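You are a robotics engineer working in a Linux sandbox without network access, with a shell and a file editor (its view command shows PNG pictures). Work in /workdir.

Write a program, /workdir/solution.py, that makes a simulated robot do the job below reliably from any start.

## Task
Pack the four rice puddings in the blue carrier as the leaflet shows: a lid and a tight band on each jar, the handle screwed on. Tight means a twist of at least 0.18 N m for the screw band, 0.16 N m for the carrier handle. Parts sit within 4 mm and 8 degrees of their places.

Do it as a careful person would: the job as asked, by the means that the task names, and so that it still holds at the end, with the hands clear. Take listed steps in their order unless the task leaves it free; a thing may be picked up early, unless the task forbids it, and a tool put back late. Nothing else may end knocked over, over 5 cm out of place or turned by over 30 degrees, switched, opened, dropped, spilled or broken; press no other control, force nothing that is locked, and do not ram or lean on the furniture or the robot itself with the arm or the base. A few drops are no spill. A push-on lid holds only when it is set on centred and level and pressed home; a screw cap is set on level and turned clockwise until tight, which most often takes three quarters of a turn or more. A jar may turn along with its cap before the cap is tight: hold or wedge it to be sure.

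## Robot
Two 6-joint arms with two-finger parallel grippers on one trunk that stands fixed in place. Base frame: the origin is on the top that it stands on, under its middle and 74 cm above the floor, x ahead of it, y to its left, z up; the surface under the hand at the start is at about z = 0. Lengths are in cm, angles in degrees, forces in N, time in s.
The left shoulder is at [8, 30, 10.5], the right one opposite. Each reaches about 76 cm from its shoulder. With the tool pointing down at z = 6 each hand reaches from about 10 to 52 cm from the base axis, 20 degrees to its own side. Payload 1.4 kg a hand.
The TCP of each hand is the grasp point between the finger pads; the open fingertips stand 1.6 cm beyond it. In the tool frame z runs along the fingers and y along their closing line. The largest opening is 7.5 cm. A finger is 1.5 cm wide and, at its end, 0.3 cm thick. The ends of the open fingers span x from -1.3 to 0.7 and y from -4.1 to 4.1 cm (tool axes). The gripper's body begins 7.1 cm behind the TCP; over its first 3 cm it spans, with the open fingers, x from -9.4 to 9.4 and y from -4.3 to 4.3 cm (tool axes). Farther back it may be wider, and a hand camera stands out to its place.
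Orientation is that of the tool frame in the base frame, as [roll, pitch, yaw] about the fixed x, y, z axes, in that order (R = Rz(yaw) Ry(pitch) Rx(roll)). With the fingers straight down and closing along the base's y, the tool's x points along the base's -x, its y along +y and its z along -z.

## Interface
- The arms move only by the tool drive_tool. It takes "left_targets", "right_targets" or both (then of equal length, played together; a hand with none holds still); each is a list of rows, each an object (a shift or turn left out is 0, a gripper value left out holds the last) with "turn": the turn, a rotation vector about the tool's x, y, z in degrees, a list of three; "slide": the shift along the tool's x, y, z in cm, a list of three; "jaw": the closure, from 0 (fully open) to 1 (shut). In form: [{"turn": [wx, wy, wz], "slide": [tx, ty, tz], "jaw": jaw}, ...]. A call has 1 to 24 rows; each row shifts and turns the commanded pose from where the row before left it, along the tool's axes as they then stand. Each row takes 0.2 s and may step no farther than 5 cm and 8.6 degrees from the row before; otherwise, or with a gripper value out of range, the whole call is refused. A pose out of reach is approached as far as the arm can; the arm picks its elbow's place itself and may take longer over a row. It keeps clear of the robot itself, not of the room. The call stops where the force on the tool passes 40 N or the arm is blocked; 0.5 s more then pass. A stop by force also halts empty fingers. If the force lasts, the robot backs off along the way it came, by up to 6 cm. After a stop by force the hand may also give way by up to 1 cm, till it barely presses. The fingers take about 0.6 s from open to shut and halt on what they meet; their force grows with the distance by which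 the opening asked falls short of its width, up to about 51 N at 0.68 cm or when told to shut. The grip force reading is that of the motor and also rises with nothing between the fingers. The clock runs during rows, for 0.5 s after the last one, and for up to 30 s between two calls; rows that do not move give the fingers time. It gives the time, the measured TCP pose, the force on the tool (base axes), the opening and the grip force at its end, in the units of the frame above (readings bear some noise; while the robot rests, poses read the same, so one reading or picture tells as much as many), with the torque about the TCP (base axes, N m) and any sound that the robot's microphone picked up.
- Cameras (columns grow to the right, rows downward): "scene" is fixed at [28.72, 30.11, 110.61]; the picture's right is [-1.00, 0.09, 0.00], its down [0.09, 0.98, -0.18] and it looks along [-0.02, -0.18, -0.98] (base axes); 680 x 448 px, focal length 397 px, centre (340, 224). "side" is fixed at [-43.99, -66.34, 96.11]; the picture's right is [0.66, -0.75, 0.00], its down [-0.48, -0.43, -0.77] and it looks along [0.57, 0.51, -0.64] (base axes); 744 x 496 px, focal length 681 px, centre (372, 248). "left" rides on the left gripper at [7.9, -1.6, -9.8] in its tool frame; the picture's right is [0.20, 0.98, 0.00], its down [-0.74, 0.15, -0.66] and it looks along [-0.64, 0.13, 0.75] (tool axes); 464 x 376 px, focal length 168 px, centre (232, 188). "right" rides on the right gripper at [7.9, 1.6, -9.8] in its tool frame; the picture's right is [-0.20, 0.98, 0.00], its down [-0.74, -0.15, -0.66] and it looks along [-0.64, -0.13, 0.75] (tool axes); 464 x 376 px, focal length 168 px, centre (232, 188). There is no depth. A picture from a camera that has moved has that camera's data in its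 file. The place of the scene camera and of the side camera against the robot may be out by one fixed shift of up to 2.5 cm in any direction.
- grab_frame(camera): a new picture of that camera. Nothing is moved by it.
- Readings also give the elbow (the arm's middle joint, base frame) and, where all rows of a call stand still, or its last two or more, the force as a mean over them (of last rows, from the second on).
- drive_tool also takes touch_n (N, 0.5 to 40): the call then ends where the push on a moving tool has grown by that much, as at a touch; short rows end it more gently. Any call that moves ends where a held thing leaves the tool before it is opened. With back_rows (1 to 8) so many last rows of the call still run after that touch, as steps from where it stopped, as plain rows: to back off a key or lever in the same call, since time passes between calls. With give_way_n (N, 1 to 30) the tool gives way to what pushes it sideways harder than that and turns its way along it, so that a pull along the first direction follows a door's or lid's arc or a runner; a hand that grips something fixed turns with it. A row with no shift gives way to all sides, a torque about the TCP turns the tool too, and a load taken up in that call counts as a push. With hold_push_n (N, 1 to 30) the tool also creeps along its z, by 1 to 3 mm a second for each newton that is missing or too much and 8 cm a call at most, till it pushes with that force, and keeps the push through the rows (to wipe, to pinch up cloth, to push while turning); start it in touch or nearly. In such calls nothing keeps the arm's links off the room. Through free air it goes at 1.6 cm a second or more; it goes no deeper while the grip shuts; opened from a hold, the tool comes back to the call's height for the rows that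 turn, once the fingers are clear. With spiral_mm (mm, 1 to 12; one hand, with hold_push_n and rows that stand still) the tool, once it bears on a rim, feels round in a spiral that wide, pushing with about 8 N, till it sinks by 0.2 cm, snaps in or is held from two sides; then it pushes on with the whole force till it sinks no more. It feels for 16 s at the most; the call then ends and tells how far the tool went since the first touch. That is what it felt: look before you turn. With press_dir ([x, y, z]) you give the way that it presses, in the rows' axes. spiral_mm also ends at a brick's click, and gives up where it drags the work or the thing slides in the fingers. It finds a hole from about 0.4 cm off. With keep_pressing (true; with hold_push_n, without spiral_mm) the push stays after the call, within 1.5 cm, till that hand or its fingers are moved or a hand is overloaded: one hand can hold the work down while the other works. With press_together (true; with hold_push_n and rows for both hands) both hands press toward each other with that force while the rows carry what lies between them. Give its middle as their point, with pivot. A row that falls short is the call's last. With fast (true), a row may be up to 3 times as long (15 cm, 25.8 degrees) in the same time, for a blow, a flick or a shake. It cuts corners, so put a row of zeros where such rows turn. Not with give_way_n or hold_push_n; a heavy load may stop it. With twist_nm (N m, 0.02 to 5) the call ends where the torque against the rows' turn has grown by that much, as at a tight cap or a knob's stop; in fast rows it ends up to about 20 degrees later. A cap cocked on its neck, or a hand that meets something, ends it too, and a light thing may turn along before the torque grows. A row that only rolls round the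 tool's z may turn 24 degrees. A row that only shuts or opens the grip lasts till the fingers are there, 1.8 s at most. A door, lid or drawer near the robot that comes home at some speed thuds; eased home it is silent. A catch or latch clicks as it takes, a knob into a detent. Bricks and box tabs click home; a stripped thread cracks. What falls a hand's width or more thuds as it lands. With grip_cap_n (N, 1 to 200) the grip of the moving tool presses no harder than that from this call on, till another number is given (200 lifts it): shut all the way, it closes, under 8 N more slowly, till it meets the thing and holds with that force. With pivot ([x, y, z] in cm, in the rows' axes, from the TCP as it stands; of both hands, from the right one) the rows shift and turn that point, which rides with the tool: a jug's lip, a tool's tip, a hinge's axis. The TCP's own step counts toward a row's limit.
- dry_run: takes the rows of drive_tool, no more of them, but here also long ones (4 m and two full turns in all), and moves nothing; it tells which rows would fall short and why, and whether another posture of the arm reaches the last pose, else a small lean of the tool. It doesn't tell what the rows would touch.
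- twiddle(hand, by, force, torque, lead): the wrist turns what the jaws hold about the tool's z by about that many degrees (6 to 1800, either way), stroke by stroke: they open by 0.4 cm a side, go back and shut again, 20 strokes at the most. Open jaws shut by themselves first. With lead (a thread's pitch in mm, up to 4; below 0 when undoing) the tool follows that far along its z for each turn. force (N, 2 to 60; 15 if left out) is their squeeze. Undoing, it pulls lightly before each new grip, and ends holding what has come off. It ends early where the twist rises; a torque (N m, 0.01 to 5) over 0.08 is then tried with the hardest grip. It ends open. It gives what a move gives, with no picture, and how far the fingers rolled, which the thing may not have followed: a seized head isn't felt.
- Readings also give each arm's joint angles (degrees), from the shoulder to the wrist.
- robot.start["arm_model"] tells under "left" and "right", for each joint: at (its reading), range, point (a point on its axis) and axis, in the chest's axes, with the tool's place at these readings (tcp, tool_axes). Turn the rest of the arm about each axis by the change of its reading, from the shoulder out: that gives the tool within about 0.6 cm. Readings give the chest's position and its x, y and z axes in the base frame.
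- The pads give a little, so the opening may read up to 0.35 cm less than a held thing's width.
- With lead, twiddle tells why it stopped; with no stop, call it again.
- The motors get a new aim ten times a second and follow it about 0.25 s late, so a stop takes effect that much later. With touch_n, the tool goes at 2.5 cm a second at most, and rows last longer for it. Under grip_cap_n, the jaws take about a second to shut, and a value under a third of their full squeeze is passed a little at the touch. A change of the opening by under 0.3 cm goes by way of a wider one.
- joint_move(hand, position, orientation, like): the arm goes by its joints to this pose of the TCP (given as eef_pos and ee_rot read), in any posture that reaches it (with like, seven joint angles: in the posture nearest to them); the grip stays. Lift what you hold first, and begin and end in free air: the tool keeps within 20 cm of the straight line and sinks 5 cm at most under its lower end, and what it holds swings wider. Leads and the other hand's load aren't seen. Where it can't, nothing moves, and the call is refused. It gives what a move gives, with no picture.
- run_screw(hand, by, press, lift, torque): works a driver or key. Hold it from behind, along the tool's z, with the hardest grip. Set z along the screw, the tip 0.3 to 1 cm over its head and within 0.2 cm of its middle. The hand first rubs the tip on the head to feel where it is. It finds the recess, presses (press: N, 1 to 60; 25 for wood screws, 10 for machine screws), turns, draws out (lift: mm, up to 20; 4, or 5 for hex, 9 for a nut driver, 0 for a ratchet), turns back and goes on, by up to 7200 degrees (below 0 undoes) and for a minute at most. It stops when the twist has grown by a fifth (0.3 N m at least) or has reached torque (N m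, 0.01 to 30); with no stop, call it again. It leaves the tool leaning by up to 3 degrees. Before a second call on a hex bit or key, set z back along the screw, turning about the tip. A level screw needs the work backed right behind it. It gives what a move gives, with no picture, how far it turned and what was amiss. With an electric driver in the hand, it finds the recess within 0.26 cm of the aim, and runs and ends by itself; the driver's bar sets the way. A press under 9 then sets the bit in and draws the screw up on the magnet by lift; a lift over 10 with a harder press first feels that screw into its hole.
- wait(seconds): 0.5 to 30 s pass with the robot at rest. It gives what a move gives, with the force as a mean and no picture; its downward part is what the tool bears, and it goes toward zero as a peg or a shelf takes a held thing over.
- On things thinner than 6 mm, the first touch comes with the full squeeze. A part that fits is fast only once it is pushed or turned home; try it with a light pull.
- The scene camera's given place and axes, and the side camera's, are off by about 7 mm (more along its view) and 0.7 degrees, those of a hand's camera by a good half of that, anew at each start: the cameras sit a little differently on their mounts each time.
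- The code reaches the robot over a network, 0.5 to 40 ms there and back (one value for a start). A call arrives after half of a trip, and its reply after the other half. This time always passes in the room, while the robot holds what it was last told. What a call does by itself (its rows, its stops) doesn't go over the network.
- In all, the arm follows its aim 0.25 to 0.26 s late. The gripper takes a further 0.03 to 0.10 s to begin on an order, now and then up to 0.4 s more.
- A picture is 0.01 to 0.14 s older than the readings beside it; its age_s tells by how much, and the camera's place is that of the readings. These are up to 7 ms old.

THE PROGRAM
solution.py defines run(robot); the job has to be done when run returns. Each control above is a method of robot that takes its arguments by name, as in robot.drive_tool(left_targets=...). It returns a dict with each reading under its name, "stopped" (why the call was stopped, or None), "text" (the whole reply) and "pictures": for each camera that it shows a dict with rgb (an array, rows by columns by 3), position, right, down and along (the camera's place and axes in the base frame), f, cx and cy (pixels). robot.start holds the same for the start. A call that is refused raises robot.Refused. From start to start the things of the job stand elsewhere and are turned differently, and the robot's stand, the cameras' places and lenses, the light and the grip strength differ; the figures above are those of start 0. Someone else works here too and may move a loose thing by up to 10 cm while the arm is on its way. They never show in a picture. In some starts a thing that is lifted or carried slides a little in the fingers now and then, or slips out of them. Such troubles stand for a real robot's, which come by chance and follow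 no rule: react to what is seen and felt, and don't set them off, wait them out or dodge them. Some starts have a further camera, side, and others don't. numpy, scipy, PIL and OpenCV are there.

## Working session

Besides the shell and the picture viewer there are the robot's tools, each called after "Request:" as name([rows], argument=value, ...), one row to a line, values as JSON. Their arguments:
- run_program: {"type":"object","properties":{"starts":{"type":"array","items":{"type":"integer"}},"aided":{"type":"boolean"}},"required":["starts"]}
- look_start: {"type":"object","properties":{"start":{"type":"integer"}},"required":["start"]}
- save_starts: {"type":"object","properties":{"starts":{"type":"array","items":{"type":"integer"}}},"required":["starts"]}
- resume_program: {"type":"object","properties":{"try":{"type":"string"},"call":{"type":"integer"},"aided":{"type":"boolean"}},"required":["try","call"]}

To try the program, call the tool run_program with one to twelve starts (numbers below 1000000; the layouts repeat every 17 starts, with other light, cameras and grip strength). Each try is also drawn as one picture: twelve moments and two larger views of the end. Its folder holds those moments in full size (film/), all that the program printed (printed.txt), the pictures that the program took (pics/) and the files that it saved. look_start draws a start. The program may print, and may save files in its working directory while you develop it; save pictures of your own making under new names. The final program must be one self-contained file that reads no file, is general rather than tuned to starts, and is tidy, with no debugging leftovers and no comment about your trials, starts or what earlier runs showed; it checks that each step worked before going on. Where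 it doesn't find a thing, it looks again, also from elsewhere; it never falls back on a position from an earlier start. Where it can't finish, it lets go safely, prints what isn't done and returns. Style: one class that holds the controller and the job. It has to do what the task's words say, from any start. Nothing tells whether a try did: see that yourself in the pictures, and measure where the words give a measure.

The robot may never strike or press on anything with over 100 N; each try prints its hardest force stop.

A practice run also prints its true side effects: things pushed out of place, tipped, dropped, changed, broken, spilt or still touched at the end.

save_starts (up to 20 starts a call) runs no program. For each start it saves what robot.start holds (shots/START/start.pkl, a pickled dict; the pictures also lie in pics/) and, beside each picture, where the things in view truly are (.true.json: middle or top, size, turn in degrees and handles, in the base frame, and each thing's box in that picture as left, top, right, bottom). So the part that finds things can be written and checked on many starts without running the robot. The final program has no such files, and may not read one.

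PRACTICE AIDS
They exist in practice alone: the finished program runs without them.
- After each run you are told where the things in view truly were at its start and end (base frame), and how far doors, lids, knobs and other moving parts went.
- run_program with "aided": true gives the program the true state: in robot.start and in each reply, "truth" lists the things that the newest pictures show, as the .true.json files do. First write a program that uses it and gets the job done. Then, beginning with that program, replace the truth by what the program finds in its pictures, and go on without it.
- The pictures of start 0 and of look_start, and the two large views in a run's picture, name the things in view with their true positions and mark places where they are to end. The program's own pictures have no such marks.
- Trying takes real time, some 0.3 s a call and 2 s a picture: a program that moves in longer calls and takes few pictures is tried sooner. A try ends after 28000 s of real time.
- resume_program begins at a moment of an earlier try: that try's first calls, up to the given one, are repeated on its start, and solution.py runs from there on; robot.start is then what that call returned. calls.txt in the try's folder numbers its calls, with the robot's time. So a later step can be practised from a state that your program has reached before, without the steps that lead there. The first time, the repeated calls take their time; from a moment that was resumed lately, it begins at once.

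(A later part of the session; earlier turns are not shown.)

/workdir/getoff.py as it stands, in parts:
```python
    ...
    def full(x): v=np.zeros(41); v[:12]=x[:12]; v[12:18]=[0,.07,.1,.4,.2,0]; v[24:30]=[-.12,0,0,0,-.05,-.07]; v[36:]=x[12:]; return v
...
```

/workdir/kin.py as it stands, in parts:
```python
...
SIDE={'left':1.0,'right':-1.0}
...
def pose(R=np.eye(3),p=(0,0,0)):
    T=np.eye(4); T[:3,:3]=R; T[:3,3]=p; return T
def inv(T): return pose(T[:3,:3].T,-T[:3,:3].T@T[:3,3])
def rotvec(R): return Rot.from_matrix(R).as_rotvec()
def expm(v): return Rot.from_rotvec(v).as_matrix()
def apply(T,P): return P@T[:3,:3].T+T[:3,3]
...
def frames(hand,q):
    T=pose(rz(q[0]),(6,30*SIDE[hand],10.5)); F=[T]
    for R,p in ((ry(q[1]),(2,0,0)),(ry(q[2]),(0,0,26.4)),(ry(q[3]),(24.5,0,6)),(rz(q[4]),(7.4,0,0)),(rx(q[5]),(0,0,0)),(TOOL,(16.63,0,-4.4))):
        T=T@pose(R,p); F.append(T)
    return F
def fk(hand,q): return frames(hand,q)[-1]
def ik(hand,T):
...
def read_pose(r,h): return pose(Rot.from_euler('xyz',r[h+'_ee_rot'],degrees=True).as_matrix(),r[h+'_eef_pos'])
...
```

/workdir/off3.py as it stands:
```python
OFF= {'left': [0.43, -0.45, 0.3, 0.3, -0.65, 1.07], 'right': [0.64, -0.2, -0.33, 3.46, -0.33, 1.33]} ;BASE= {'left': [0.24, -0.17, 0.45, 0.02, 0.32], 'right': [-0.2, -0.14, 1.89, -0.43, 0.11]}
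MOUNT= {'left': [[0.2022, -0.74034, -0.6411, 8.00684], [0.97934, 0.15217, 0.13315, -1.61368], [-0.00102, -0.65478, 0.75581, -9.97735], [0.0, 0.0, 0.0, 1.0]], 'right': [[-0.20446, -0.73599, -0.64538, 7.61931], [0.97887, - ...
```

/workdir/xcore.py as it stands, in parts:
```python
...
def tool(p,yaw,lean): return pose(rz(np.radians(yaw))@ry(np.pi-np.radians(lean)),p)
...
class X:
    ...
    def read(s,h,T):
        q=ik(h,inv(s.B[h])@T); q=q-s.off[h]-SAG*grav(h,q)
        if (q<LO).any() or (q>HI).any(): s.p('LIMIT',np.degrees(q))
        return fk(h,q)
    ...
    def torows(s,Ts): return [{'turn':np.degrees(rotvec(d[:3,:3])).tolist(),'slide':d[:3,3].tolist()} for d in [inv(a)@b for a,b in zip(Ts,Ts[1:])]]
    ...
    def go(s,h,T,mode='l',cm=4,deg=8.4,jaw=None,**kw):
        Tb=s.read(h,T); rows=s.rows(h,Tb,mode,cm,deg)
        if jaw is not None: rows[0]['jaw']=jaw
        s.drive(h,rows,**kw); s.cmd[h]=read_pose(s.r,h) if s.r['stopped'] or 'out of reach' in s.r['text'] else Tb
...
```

```bash
cd /workdir
cat > exp4.py <<'E'
def run(robot):
    x=X(robot,OFF); rng=np.random.default_rng(0); data={h:[] for h in SIDE}
    for h in SIDE: x.go(h,tool((40,SIDE[h]*18,20),-SIDE[h]*20,25),'j')
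    C={h:x.cmd[h].copy() for h in SIDE}
    for k in range(150):
        kw={}; n=1 if k%3 else 3
        for h in SIDE:
            T=x.cmd[h].copy(); s=[.1,.25,.8][(k//10)%3]; T[:3,3]+=rng.normal(0,s,3)-.1*(T[:3,3]-C[h][:3,3])*s; T[:3,:3]=expm(np.radians(rng.normal(0,s,3)))@T[:3,:3]
            w=rotvec(x.cmd[h][:3,:3].T@T[:3,:3]); A=x.cmd[h]
            kw[h+'_targets']=x.torows([pose(A[:3,:3]@expm(w*i/n),A[:3,3]+(T[:3,3]-A[:3,3])*i/n) for i in range(n+1)]); x.cmd[h]=T
        x.r=robot.drive_tool(**kw)
        for h in SIDE: data[h].append(np.r_[ik(h,x.cmd[h]),ik(h,read_pose(x.r,h)),x.r[h+'_contact_force'],x.r[h+'_wrist_torque']])
    pickle.dump(data,open('fr.pkl','wb'))
E
cat kin.py off3.py xcore.py exp4.py > solution.py
```

```text
(no output)
```

Request:
run_program(starts=[3,11])

```text
start 3: the program ran to its end; ended at 134 s after 152 calls; force stops 0; side effects: none; picture: runs/008_start3/film.png
truly, at the start (base frame, cm): jar carrier middle [36.7, 3.5, 2.0], turned -97.0 degrees; pudding jar middle [47.2, 31.4, 4.3], turned -89.0 degrees; pudding jar lid middle [39.0, -15.0, 2.1], turned -167.0 degrees; pudding jar middle [28.7, 43.8, 4.3], turned -26.0 degrees; pudding jar lid middle [33.8, -22.3, 2.1], turned 54.0 degrees; pudding jar middle [38.3, 18.7, 4.1], turned 39.0 degrees; pudding jar lid middle [34.6, -31.3, 2.1], turned 69.0 degrees; pudding jar middle [48.6, 43.1, 4.3], turned -42.0 degrees; pudding jar lid middle [21.9, -4.8, 1.1], turned -179.0 degrees; screw band middle [47.8, -27.0, 1.8], turned -171.0 degrees; screw band middle [44.5, -40.0, 1.8], turned 111.0 degrees; screw band middle [26.3, -37.1, 1.8], turned 122.0 degrees; screw band middle [24.7, -26.5, 1.8], turned 86.0 degrees; carrier handle middle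 [16.3, -18.6, 1.6], turned 175.0 degrees; pudding board middle [34.3, 33.3, 0.5], turned -94.0 degrees; lid board middle [35.1, -27.3, 1.0], turned -94.0 degrees
truly, at the end (base frame, cm): jar carrier middle [36.7, 3.5, 2.0], turned -97.0 degrees; pudding jar middle [47.2, 31.4, 4.3], turned -89.0 degrees; pudding jar lid middle [39.0, -15.0, 2.1], turned -167.0 degrees; pudding jar middle [28.7, 43.8, 4.3], turned -26.0 degrees; pudding jar lid middle [33.8, -22.3, 2.1], turned 54.0 degrees; pudding jar middle [38.3, 18.7, 4.1], turned 39.0 degrees; pudding jar lid middle [34.6, -31.3, 2.1], turned 69.0 degrees; pudding jar middle [48.6, 43.1, 4.3], turned -42.0 degrees; pudding jar lid middle [21.9, -4.8, 1.1], turned -179.0 degrees; screw band middle [47.8, -27.0, 1.8], turned -171.0 degrees; screw band middle [44.5, -40.0, 1.8], turned 111.0 degrees; screw band middle [26.3, -37.1, 1.8], turned 122.0 degrees; screw band middle [24.7, -26.5, 1.8], turned 86.0 degrees; carrier handle middle [16.3, -18.6, 1.6], turned 175.0 degrees; lid board middle [35.1, -27.3, 1.0], turned -94.0 degrees; pudding board middle [34.3, 33.3, 0.5], turned -94.0 degrees

start 11: the program ran to its end; ended at 132 s after 152 calls; force stops 0; side effects: none; picture: runs/008_start11/film.png
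truly, at the start (base frame, cm): jar carrier middle [35.5, 3.0, 2.0], turned -90.0 degrees; pudding jar middle [20.7, 11.4, 3.3], turned -116.0 degrees; pudding jar lid middle [48.9, -13.2, 2.1], turned -19.0 degrees; pudding jar middle [29.6, 46.9, 3.9], turned 93.0 degrees; pudding jar lid middle [55.3, -24.5, 1.1], turned 129.0 degrees; pudding jar middle [18.7, 37.2, 3.8], turned 144.0 degrees; pudding jar lid middle [39.1, -13.1, 2.1], turned 66.0 degrees; pudding jar middle [30.3, 23.6, 4.3], turned 8.0 degrees; pudding jar lid middle [17.4, -9.8, 1.1], turned -64.0 degrees; screw band middle [33.2, -30.4, 1.8], turned 60.0 degrees; screw band middle [15.6, -21.8, 0.8], turned -147.0 degrees; screw band middle [30.6, -15.3, 1.8], turned 88.0 degrees; screw band middle [24.2, -36.5, 1.8], turned -53.0 degrees; carrier handle middle [41.3, -47.1, 1.7], turned 4.0 degrees; pudding board middle [35.5, 32.0, 0.5], turned -90.0 degrees; lid board middle [35.5, -26.0, 1.0], turned -90.0 degrees
truly, at the end (base frame, cm): jar carrier middle [35.5, 3.0, 2.0], turned -90.0 degrees; pudding jar middle [20.7, 11.4, 3.3], turned -116.0 degrees; pudding jar lid middle [48.9, -13.2, 2.1], turned -19.0 degrees; pudding jar middle [29.6, 46.9, 3.9], turned 93.0 degrees; pudding jar lid middle [55.3, -24.5, 1.1], turned 129.0 degrees; pudding jar middle [18.7, 37.2, 3.8], turned 144.0 degrees; pudding jar lid middle [39.1, -13.1, 2.1], turned 66.0 degrees; pudding jar middle [30.3, 23.6, 4.3], turned 8.0 degrees; pudding jar lid middle [17.4, -9.8, 1.1], turned -64.0 degrees; screw band middle [33.2, -30.4, 1.8], turned 60.0 degrees; screw band middle [15.6, -21.8, 0.8], turned -147.0 degrees; screw band middle [30.6, -15.3, 1.8], turned 88.0 degrees; screw band middle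 [24.2, -36.5, 1.8], turned -53.0 degrees; carrier handle middle [41.3, -47.1, 1.7], turned 4.0 degrees; lid board middle [35.5, -26.0, 1.0], turned -90.0 degrees; pudding board middle [35.5, 32.0, 0.5], turned -90.0 degrees
```

```bash
cd /workdir; cat > fr.py <<'E'
from kin import *
import pickle,cv2
np.set_printoptions(precision=2,suppress=True,linewidth=200)
def jac(h,q):
    F=frames(h,q); A=np.array([F[j][:3,a] for j,a in enumerate([2,1,1,1,2,0])]); P=np.array([f[:3,3] for f in F[:6]])
    return np.hstack([np.cross(A,F[6][:3,3]-P)/100,A])
rows=[]
for s in(3,11):
  D=pickle.load(open(f'runs/008_start{s}/fr.pkl','rb'))
  for h in SIDE:
    d=np.array(D[h]); c=np.degrees(d[:,:6]); m=np.degrees(d[:,6:12]); tau=np.array([jac(h,r[6:12])@r[12:] for r in d])
    lag=(c-m)[1:]; pre=c[1:]-m[:-1]; tiles=[]
    print(s,h,'kp Nm/deg',np.array([np.polyfit((c-m)[:,j],-tau[:,j],1) for j in range(6)]).T.round(2).tolist(),'corr',np.array([np.corrcoef((c-m)[:,j],-tau[:,j])[0,1] for j in range(6)]),'tau sd',tau.std(0))
    for j in range(6):
        im=np.full((200,300,3),255,np.uint8); cv2.line(im,(150,0),(150,200),(200,)*3); cv2.line(im,(0,100),(300,100),(200,)*3); cv2.rectangle(im,(0,0),(299,199),0); cv2.rectangle(im,(100,50),(200,150),(220,)*3)
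        for k,(a,b) in enumerate(zip(pre[:,j],lag[:,j])): cv2.circle(im,(int(150+50*a),int(100-100*b)),1,(255,0,0) if (k+1)%3 else (0,0,255),-1)
        tiles.append(im)
    rows.append(np.hstack(tiles))
cv2.imwrite('v/a.png',np.vstack(rows))
E
python3 fr.py
```

```text
3 left kp Nm/deg [[0.46, -0.61, 1.57, -0.88, -0.08, 0.08], [0.07, -0.05, 0.03, -0.05, 0.0, 0.01]] corr [ 0.31 -0.36  0.47 -0.32 -0.17  0.3 ] tau sd [0.26 0.53 1.17 0.82 0.11 0.06]
3 right kp Nm/deg [[0.38, -0.42, 1.05, -0.59, -0.11, 0.1], [0.04, -0.01, 0.3, 0.07, 0.0, 0.01]] corr [ 0.31 -0.29  0.4  -0.26 -0.27  0.42] tau sd [0.26 0.42 0.98 0.66 0.11 0.06]
11 left kp Nm/deg [[0.45, -0.65, 1.54, -0.77, -0.1, 0.12], [0.03, -0.08, -0.12, -0.12, -0.01, 0.01]] corr [ 0.32 -0.38  0.5  -0.32 -0.23  0.52] tau sd [0.24 0.51 1.06 0.72 0.1  0.06]
11 right kp Nm/deg [[0.34, -0.37, 1.11, -0.68, -0.15, 0.11], [0.07, -0.03, 0.25, 0.07, 0.03, 0.02]] corr [ 0.24 -0.28  0.43 -0.3  -0.33  0.41] tau sd [0.26 0.42 1.01 0.69 0.11 0.06]
```

View /workdir/v/a.png

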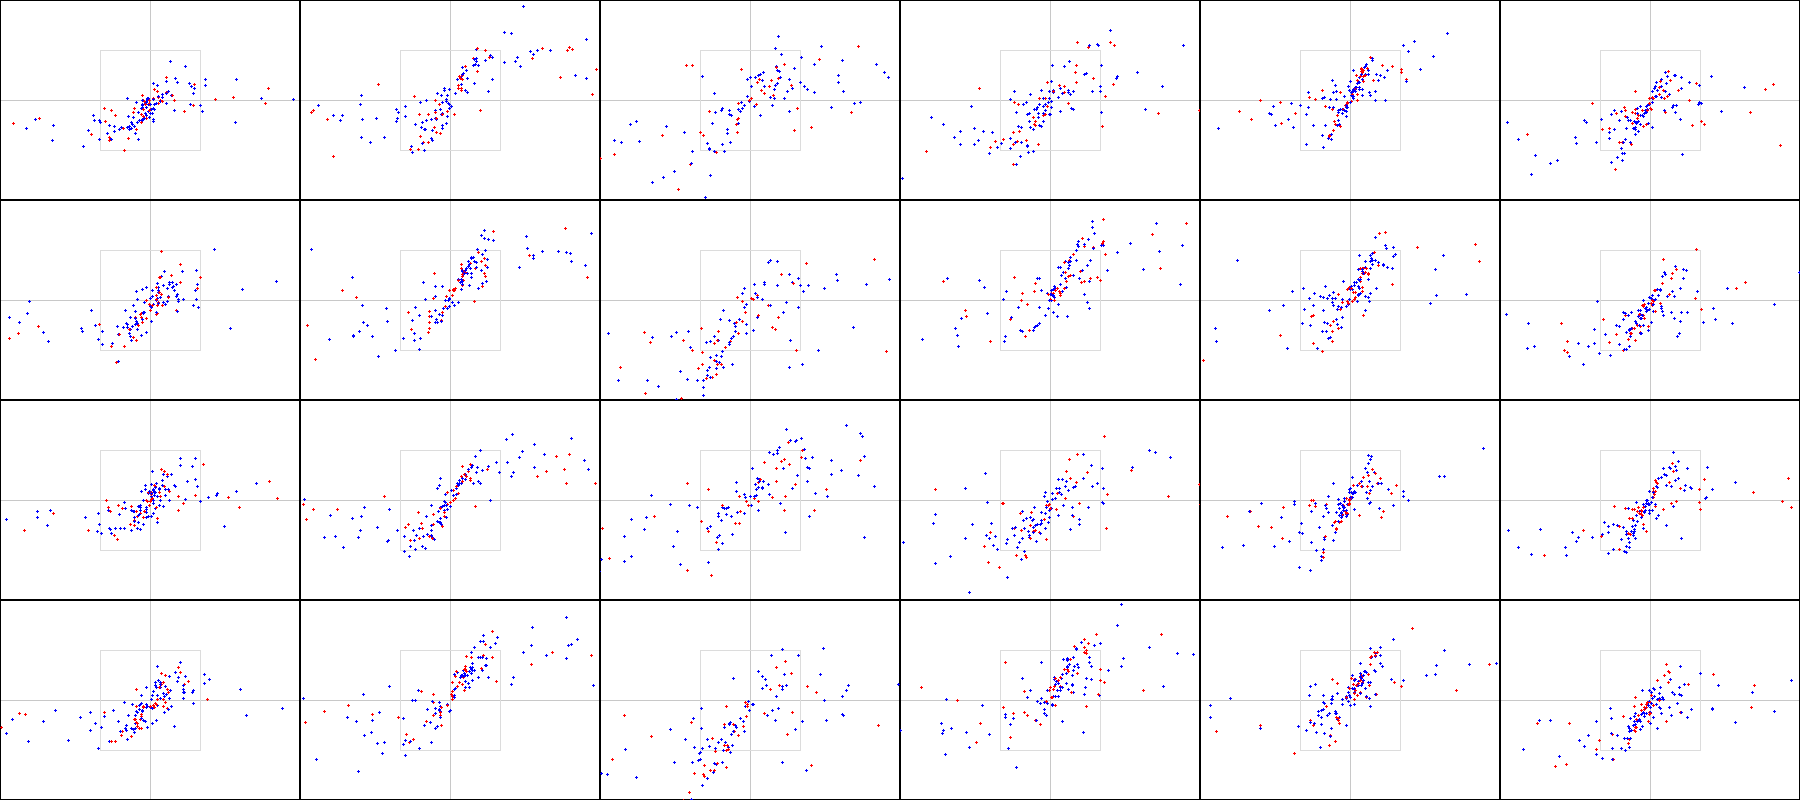

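```bash
cd /workdir; cat > fr2.py <<'E'
exec(open('fr.py').read().split('rows=[]')[0])
for s in(3,11):
  D=pickle.load(open(f'runs/008_start{s}/fr.pkl','rb'))
  for h in SIDE:
    d=np.array(D[h]); C=[fk(h,q) for q in d[:,:6]]; M=[fk(h,q) for q in d[:,6:12]]
    c=np.array([t[:3,3] for t in C]); m=np.array([t[:3,3] for t in M]); lr=np.degrees([rotvec(a[:3,:3]@b[:3,:3].T) for a,b in zip(C,M)])
    dc=np.diff(c,axis=0); dm=np.diff(m,axis=0); lag=(c-m)[:-1]; F=d[:-1,12:15]; k=(np.arange(1,150)//10)%3
    print(s,h,'lag mean',lag.mean(0),'sd',lag.std(0),'rot',lr.mean(0),lr.std(0))
    for g in range(3):
        I=k==g; o=[]
        for j in range(3):
            A=np.c_[dc[I,j],lag[I,j]-lag[:,j].mean(),F[I,j]]; w=np.linalg.lstsq(A,dm[I,j],rcond=None)[0]; o.append((w,round((A@w-dm[I,j]).std(),3)))
        print('   ',g,'naive',(dm-dc)[I].std(0),*[f'{a}{b}' for a,b in o])
E
python3 fr2.py
```

```text
3 left lag mean [ 0.03 -0.07  0.01] sd [0.08 0.1  0.13] rot [-0.02 -0.04  0.05] [0.2  0.27 0.16]
    0 naive [0.07 0.06 0.1 ] [0.6  0.48 0.  ]0.043 [0.62 0.33 0.01]0.045 [ 0.73  0.33 -0.02]0.071
    1 naive [0.11 0.08 0.16] [ 0.8   0.86 -0.  ]0.073 [ 0.82  0.53 -0.  ]0.055 [ 0.87  0.73 -0.01]0.124
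    2 naive [0.11 0.13 0.2 ] [0.94 1.05 0.  ]0.067 [ 0.95  0.76 -0.02]0.089 [ 0.96  1.1  -0.01]0.127
3 right lag mean [ 0.07 -0.    0.1 ] sd [0.09 0.09 0.13] rot [ 0.02 -0.02  0.08] [0.19 0.24 0.16]
    0 naive [0.06 0.07 0.1 ] [ 0.62  0.38 -0.  ]0.046 [ 0.61  0.39 -0.  ]0.05 [ 0.39  0.36 -0.01]0.051
    1 naive [0.07 0.08 0.15] [ 0.88  0.49 -0.01]0.056 [0.82 0.47 0.  ]0.058 [ 0.78  0.54 -0.03]0.091
    2 naive [0.14 0.14 0.2 ] [0.93 0.87 0.  ]0.083 [ 0.94  0.89 -0.  ]0.083 [0.94 0.79 0.  ]0.141
11 left lag mean [ 0.03 -0.05  0.  ] sd [0.08 0.09 0.12] rot [-0.12 -0.05  0.03] [0.18 0.26 0.17]
    0 naive [0.07 0.05 0.1 ] [ 0.56  0.46 -0.  ]0.04 [0.71 0.3  0.  ]0.038 [ 0.64  0.42 -0.02]0.064
    1 naive [0.08 0.08 0.16] [ 0.84  0.75 -0.  ]0.053 [0.82 0.63 0.02]0.054 [ 0.82  0.74 -0.01]0.108
    2 naive [0.1  0.13 0.16] [ 0.94  0.79 -0.01]0.06 [ 0.92  0.77 -0.01]0.075 [ 0.97  0.99 -0.01]0.117
11 right lag mean [0.05 0.   0.09] sd [0.09 0.08 0.11] rot [ 0.01 -0.02  0.1 ] [0.16 0.24 0.18]
    0 naive [0.07 0.06 0.08] [0.37 0.46 0.  ]0.038 [0.71 0.35 0.  ]0.048 [ 0.55  0.41 -0.  ]0.044
    1 naive [0.08 0.08 0.14] [0.82 0.49 0.  ]0.053 [ 0.87  0.65 -0.  ]0.057 [ 0.91  0.85 -0.  ]0.104
    2 naive [0.12 0.13 0.18] [ 0.92  0.73 -0.  ]0.067 [ 0.95  1.   -0.  ]0.071 [0.92 0.79 0.01]0.122
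```

```bash
cd /workdir
cat > surv.py <<'E'
from kin import *
from off3 import MOUNT
import cv2
M=np.array(MOUNT['left']); rng=np.random.default_rng(0)
S=np.array([[0,4,1,.8],[0,-4,1,.8],[8.5,-1.7,-10.5,2],[-8,6,-6,1.6],[-8,-6,-6,1.6],[0,6,-5.5,1.6],[0,-6,-5.5,1.6],[-4.4,0,-17,10]])
def safe(q):
    P=apply(fk('left',q),S[:,:3]); r=S[:,3]
    return (P[:-1,2]-r[:-1]).min()>16 and (P[:,0]+r-.5*P[:,2]).max()<42 and (P[:,1]+r).max()<52 and (P[:,1]-r).min()>-8 and np.hypot(P[:,0]-6,P[:,1]-30).min()>13 and (P[:,0]-r).min()>7
mask=np.ones((376,464),np.uint8); cv2.fillPoly(mask,[np.array([[180,145],[290,160],[370,285],[330,376],[130,376],[85,240]])],0); mask[:12]=0; mask[:,:12]=0; mask[:,-12:]=0; mask[-12:]=0
G=np.array([[x,y,2] for x in np.arange(11,59,3.) for y in np.arange(-6,68,3.) if np.hypot(x-6,y-30)>7])
CC=np.array([[x+a,y+b,3] for x,y in((20,0),(22,14),(22,-14),(36,-21),(36,21),(40,10),(40,-10),(35,0)) for a in(-8,0,8) for b in(-8,0,8)])
def vis(C,P):
    X=apply(inv(C),P); u=(X[:,:2]/np.maximum(X[:,2:],.1)*167.7+(232,188)).astype(int); return (X[:,2]>1)&(mask[np.clip(u[:,1],0,375),np.clip(u[:,0],0,463)]>0)
Q=[];V=[];K=[]
while len(Q)<5000:
    q=np.round(rng.uniform([-70,-35,-45,40,-55,-100],[45,30,30,80,55,100])/5)*5
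    if not safe(np.radians(q)): continue
    C=fk('left',np.radians(q))@M; d=C[:3,3]-G; r=np.linalg.norm(d,axis=1)
    Q.append(q); V.append(vis(C,G)*np.clip((d[:,2]/r-.45)/.3,0,1)*np.clip(32/r,0,1)**2); d=C[:3,3]-CC;r=np.linalg.norm(d,axis=1); K.append((vis(C,CC)*np.clip(32/r,0,1)*np.clip(d[:,2]/r/.6,0,1)).reshape(-1,9).mean(1)**2)
Q,V,K=map(np.array,(Q,V,K)); cls=np.eye(3)[np.digitize(Q[:,5],[-40,40])]; KK=(K[:,:,None]*cls[:,None]).reshape(len(Q),-1)
N=10; sel=list(rng.integers(0,len(Q),N))
for it in range(8):
    for k in range(N):
        o=sel[:k]+sel[k+1:]; sel[k]=int((-np.exp(-(V[o].sum(0)+V)/1.2).mean(1)-.35*np.exp(-(KK[o].sum(0)+KK)/.6).mean(1)).argmax())
print(np.percentile(V[sel].sum(0),[0,5,25,50]),np.percentile((V[sel]>0).sum(0),[0,5,25,50]),KK[sel].sum(0).round(1))
import itertools
best=None
for t in range(60000):
    p=list(rng.permutation(sel)); path=np.vstack([[0,10,-15,70,0,0],Q[p],[20,-20,10,70,0,0]]); c=abs(np.diff(path,axis=0)).max(1).sum()
    if best is None or c<best[0]: best=(c,path)
print(best[0],best[1].astype(int).tolist())
for a,b in zip(best[1],best[1][1:]): print(min((apply(fk('left',np.radians(a+(b-a)*t)),S[:-1,:3])[:,2]-S[:-1,3]).min() for t in np.linspace(0,1,20)).round(1),fk('left',np.radians(b))[:3,3].round(),end='; ')
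E
python3 surv.py
```

```text
[0.74328167 1.28405176 1.77302997 2.20644192] [1. 2. 3. 3.] [0.9 1.  0.4 1.  1.1 0.2 0.5 0.5 0.4 0.3 0.7 0.1 0.4 1.4 0.7 0.7 1.1 0.9
 0.7 0.5 0.4 0.5 1.  1. ]
460.0 [[0, 10, -15, 70, 0, 0], [10, -5, 0, 75, -35, -40], [-20, 0, 10, 65, -35, -85], [25, -10, 20, 70, -35, -85], [-10, -25, 15, 80, -40, -40], [-25, 0, -10, 80, -25, -10], [-30, 5, -10, 70, -15, 40], [10, -15, 25, 75, 35, 90], [10, -10, 10, 75, 30, 95], [-30, 5, 10, 75, 35, 90], [15, 10, -15, 80, 0, 55], [20, -20, 10, 70, 0, 0]]
18.9 [35. 23. 26.]; 17.7 [31.  7. 21.]; 17.4 [35. 29. 20.]; 17.4 [21. 14. 26.]; 21.3 [29. 11. 25.]; 19.5 [36. 11. 22.]; 15.9 [25. 47. 19.]; 17.3 [31. 47. 24.]; 16.1 [38. 27. 18.]; 15.8 [38. 42. 21.]; 18.1 [29. 38. 22.]; 
```

```bash
cd /workdir && ls && cat kin.py
```

```text
calfit.py
calm2.py
calmodel.py
exp1.py
exp2.py
exp3.py
exp4.py
fr.py
fr2.py
getoff.py
kin.py
kin0.py
lg.sh
off11.py
off3.py
pics
rect.py
runs
shots
solution.py
start0
surv.py
truth.py
v
xcore.py
import numpy as np
from scipy.spatial.transform import Rotation as Rot
SIDE={'left':1.0,'right':-1.0}
def rx(a): c,s=np.cos(a),np.sin(a); return np.array([[1,0,0],[0,c,-s],[0,s,c]])
def ry(a): c,s=np.cos(a),np.sin(a); return np.array([[c,0,s],[0,1,0],[-s,0,c]])
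def rz(a): c,s=np.cos(a),np.sin(a); return np.array([[c,-s,0],[s,c,0],[0,0,1]])
def pose(R=np.eye(3),p=(0,0,0)):
    T=np.eye(4); T[:3,:3]=R; T[:3,3]=p; return T
def inv(T): return pose(T[:3,:3].T,-T[:3,:3].T@T[:3,3])
def rotvec(R): return Rot.from_matrix(R).as_rotvec()
def expm(v): return Rot.from_rotvec(v).as_matrix()
def apply(T,P): return P@T[:3,:3].T+T[:3,3]
TOOL=np.array([[0,0,1],[0,1,0],[-1,0,0.]])
LO=np.radians([-140,-85,-85,-85,-85,-115]); HI=np.radians([140,115,82,85,85,115])
def joints(hand,a):
    s=SIDE[hand]
    return np.radians([-s*a[0],a[1],a[3]-90,a[4],s*(a[5]-90),-s*a[6]])
def frames(hand,q):
    T=pose(rz(q[0]),(6,30*SIDE[hand],10.5)); F=[T]
    for R,p in ((ry(q[1]),(2,0,0)),(ry(q[2]),(0,0,26.4)),(ry(q[3]),(24.5,0,6)),(rz(q[4]),(7.4,0,0)),(rx(q[5]),(0,0,0)),(TOOL,(16.63,0,-4.4))):
        T=T@pose(R,p); F.append(T)
    return F
def fk(hand,q): return frames(hand,q)[-1]
def ik(hand,T):
    R=T[:3,:3]; W=T[:3,3]-16.63*R[:,2]-4.4*R[:,0]-(6,30*SIDE[hand],10.5)
    q0=np.arctan2(W[1],W[0]); M=rz(-q0)@R@TOOL.T
    q4=np.arcsin(np.clip(M[1,0],-1,1)); ph=np.arctan2(-M[2,0],M[0,0]); q5=np.arctan2(-M[1,2],M[1,1])
    r=np.hypot(W[0],W[1])-2-7.4*np.cos(ph); z=W[2]+7.4*np.sin(ph)
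    L=np.hypot(24.5,6); d=np.hypot(r,z); c=(d*d-26.4**2-L*L)/(2*26.4*L)
    if abs(c)>0.99: return None
    e=np.arccos(c); q1=np.arctan2(r,z)-np.arctan2(L*np.sin(e),26.4+L*np.cos(e)); q2=e-np.arctan2(24.5,6)
    return np.array([q0,q1,q2,ph-q1-q2,q4,q5])
def read_pose(r,h): return pose(Rot.from_euler('xyz',r[h+'_ee_rot'],degrees=True).as_matrix(),r[h+'_eef_pos'])
def cam_pose(p):
    U,_,V=np.linalg.svd(np.array([p['right'],p['down'],p['along']],float).T)
    return pose(U@V,p['position'])
```

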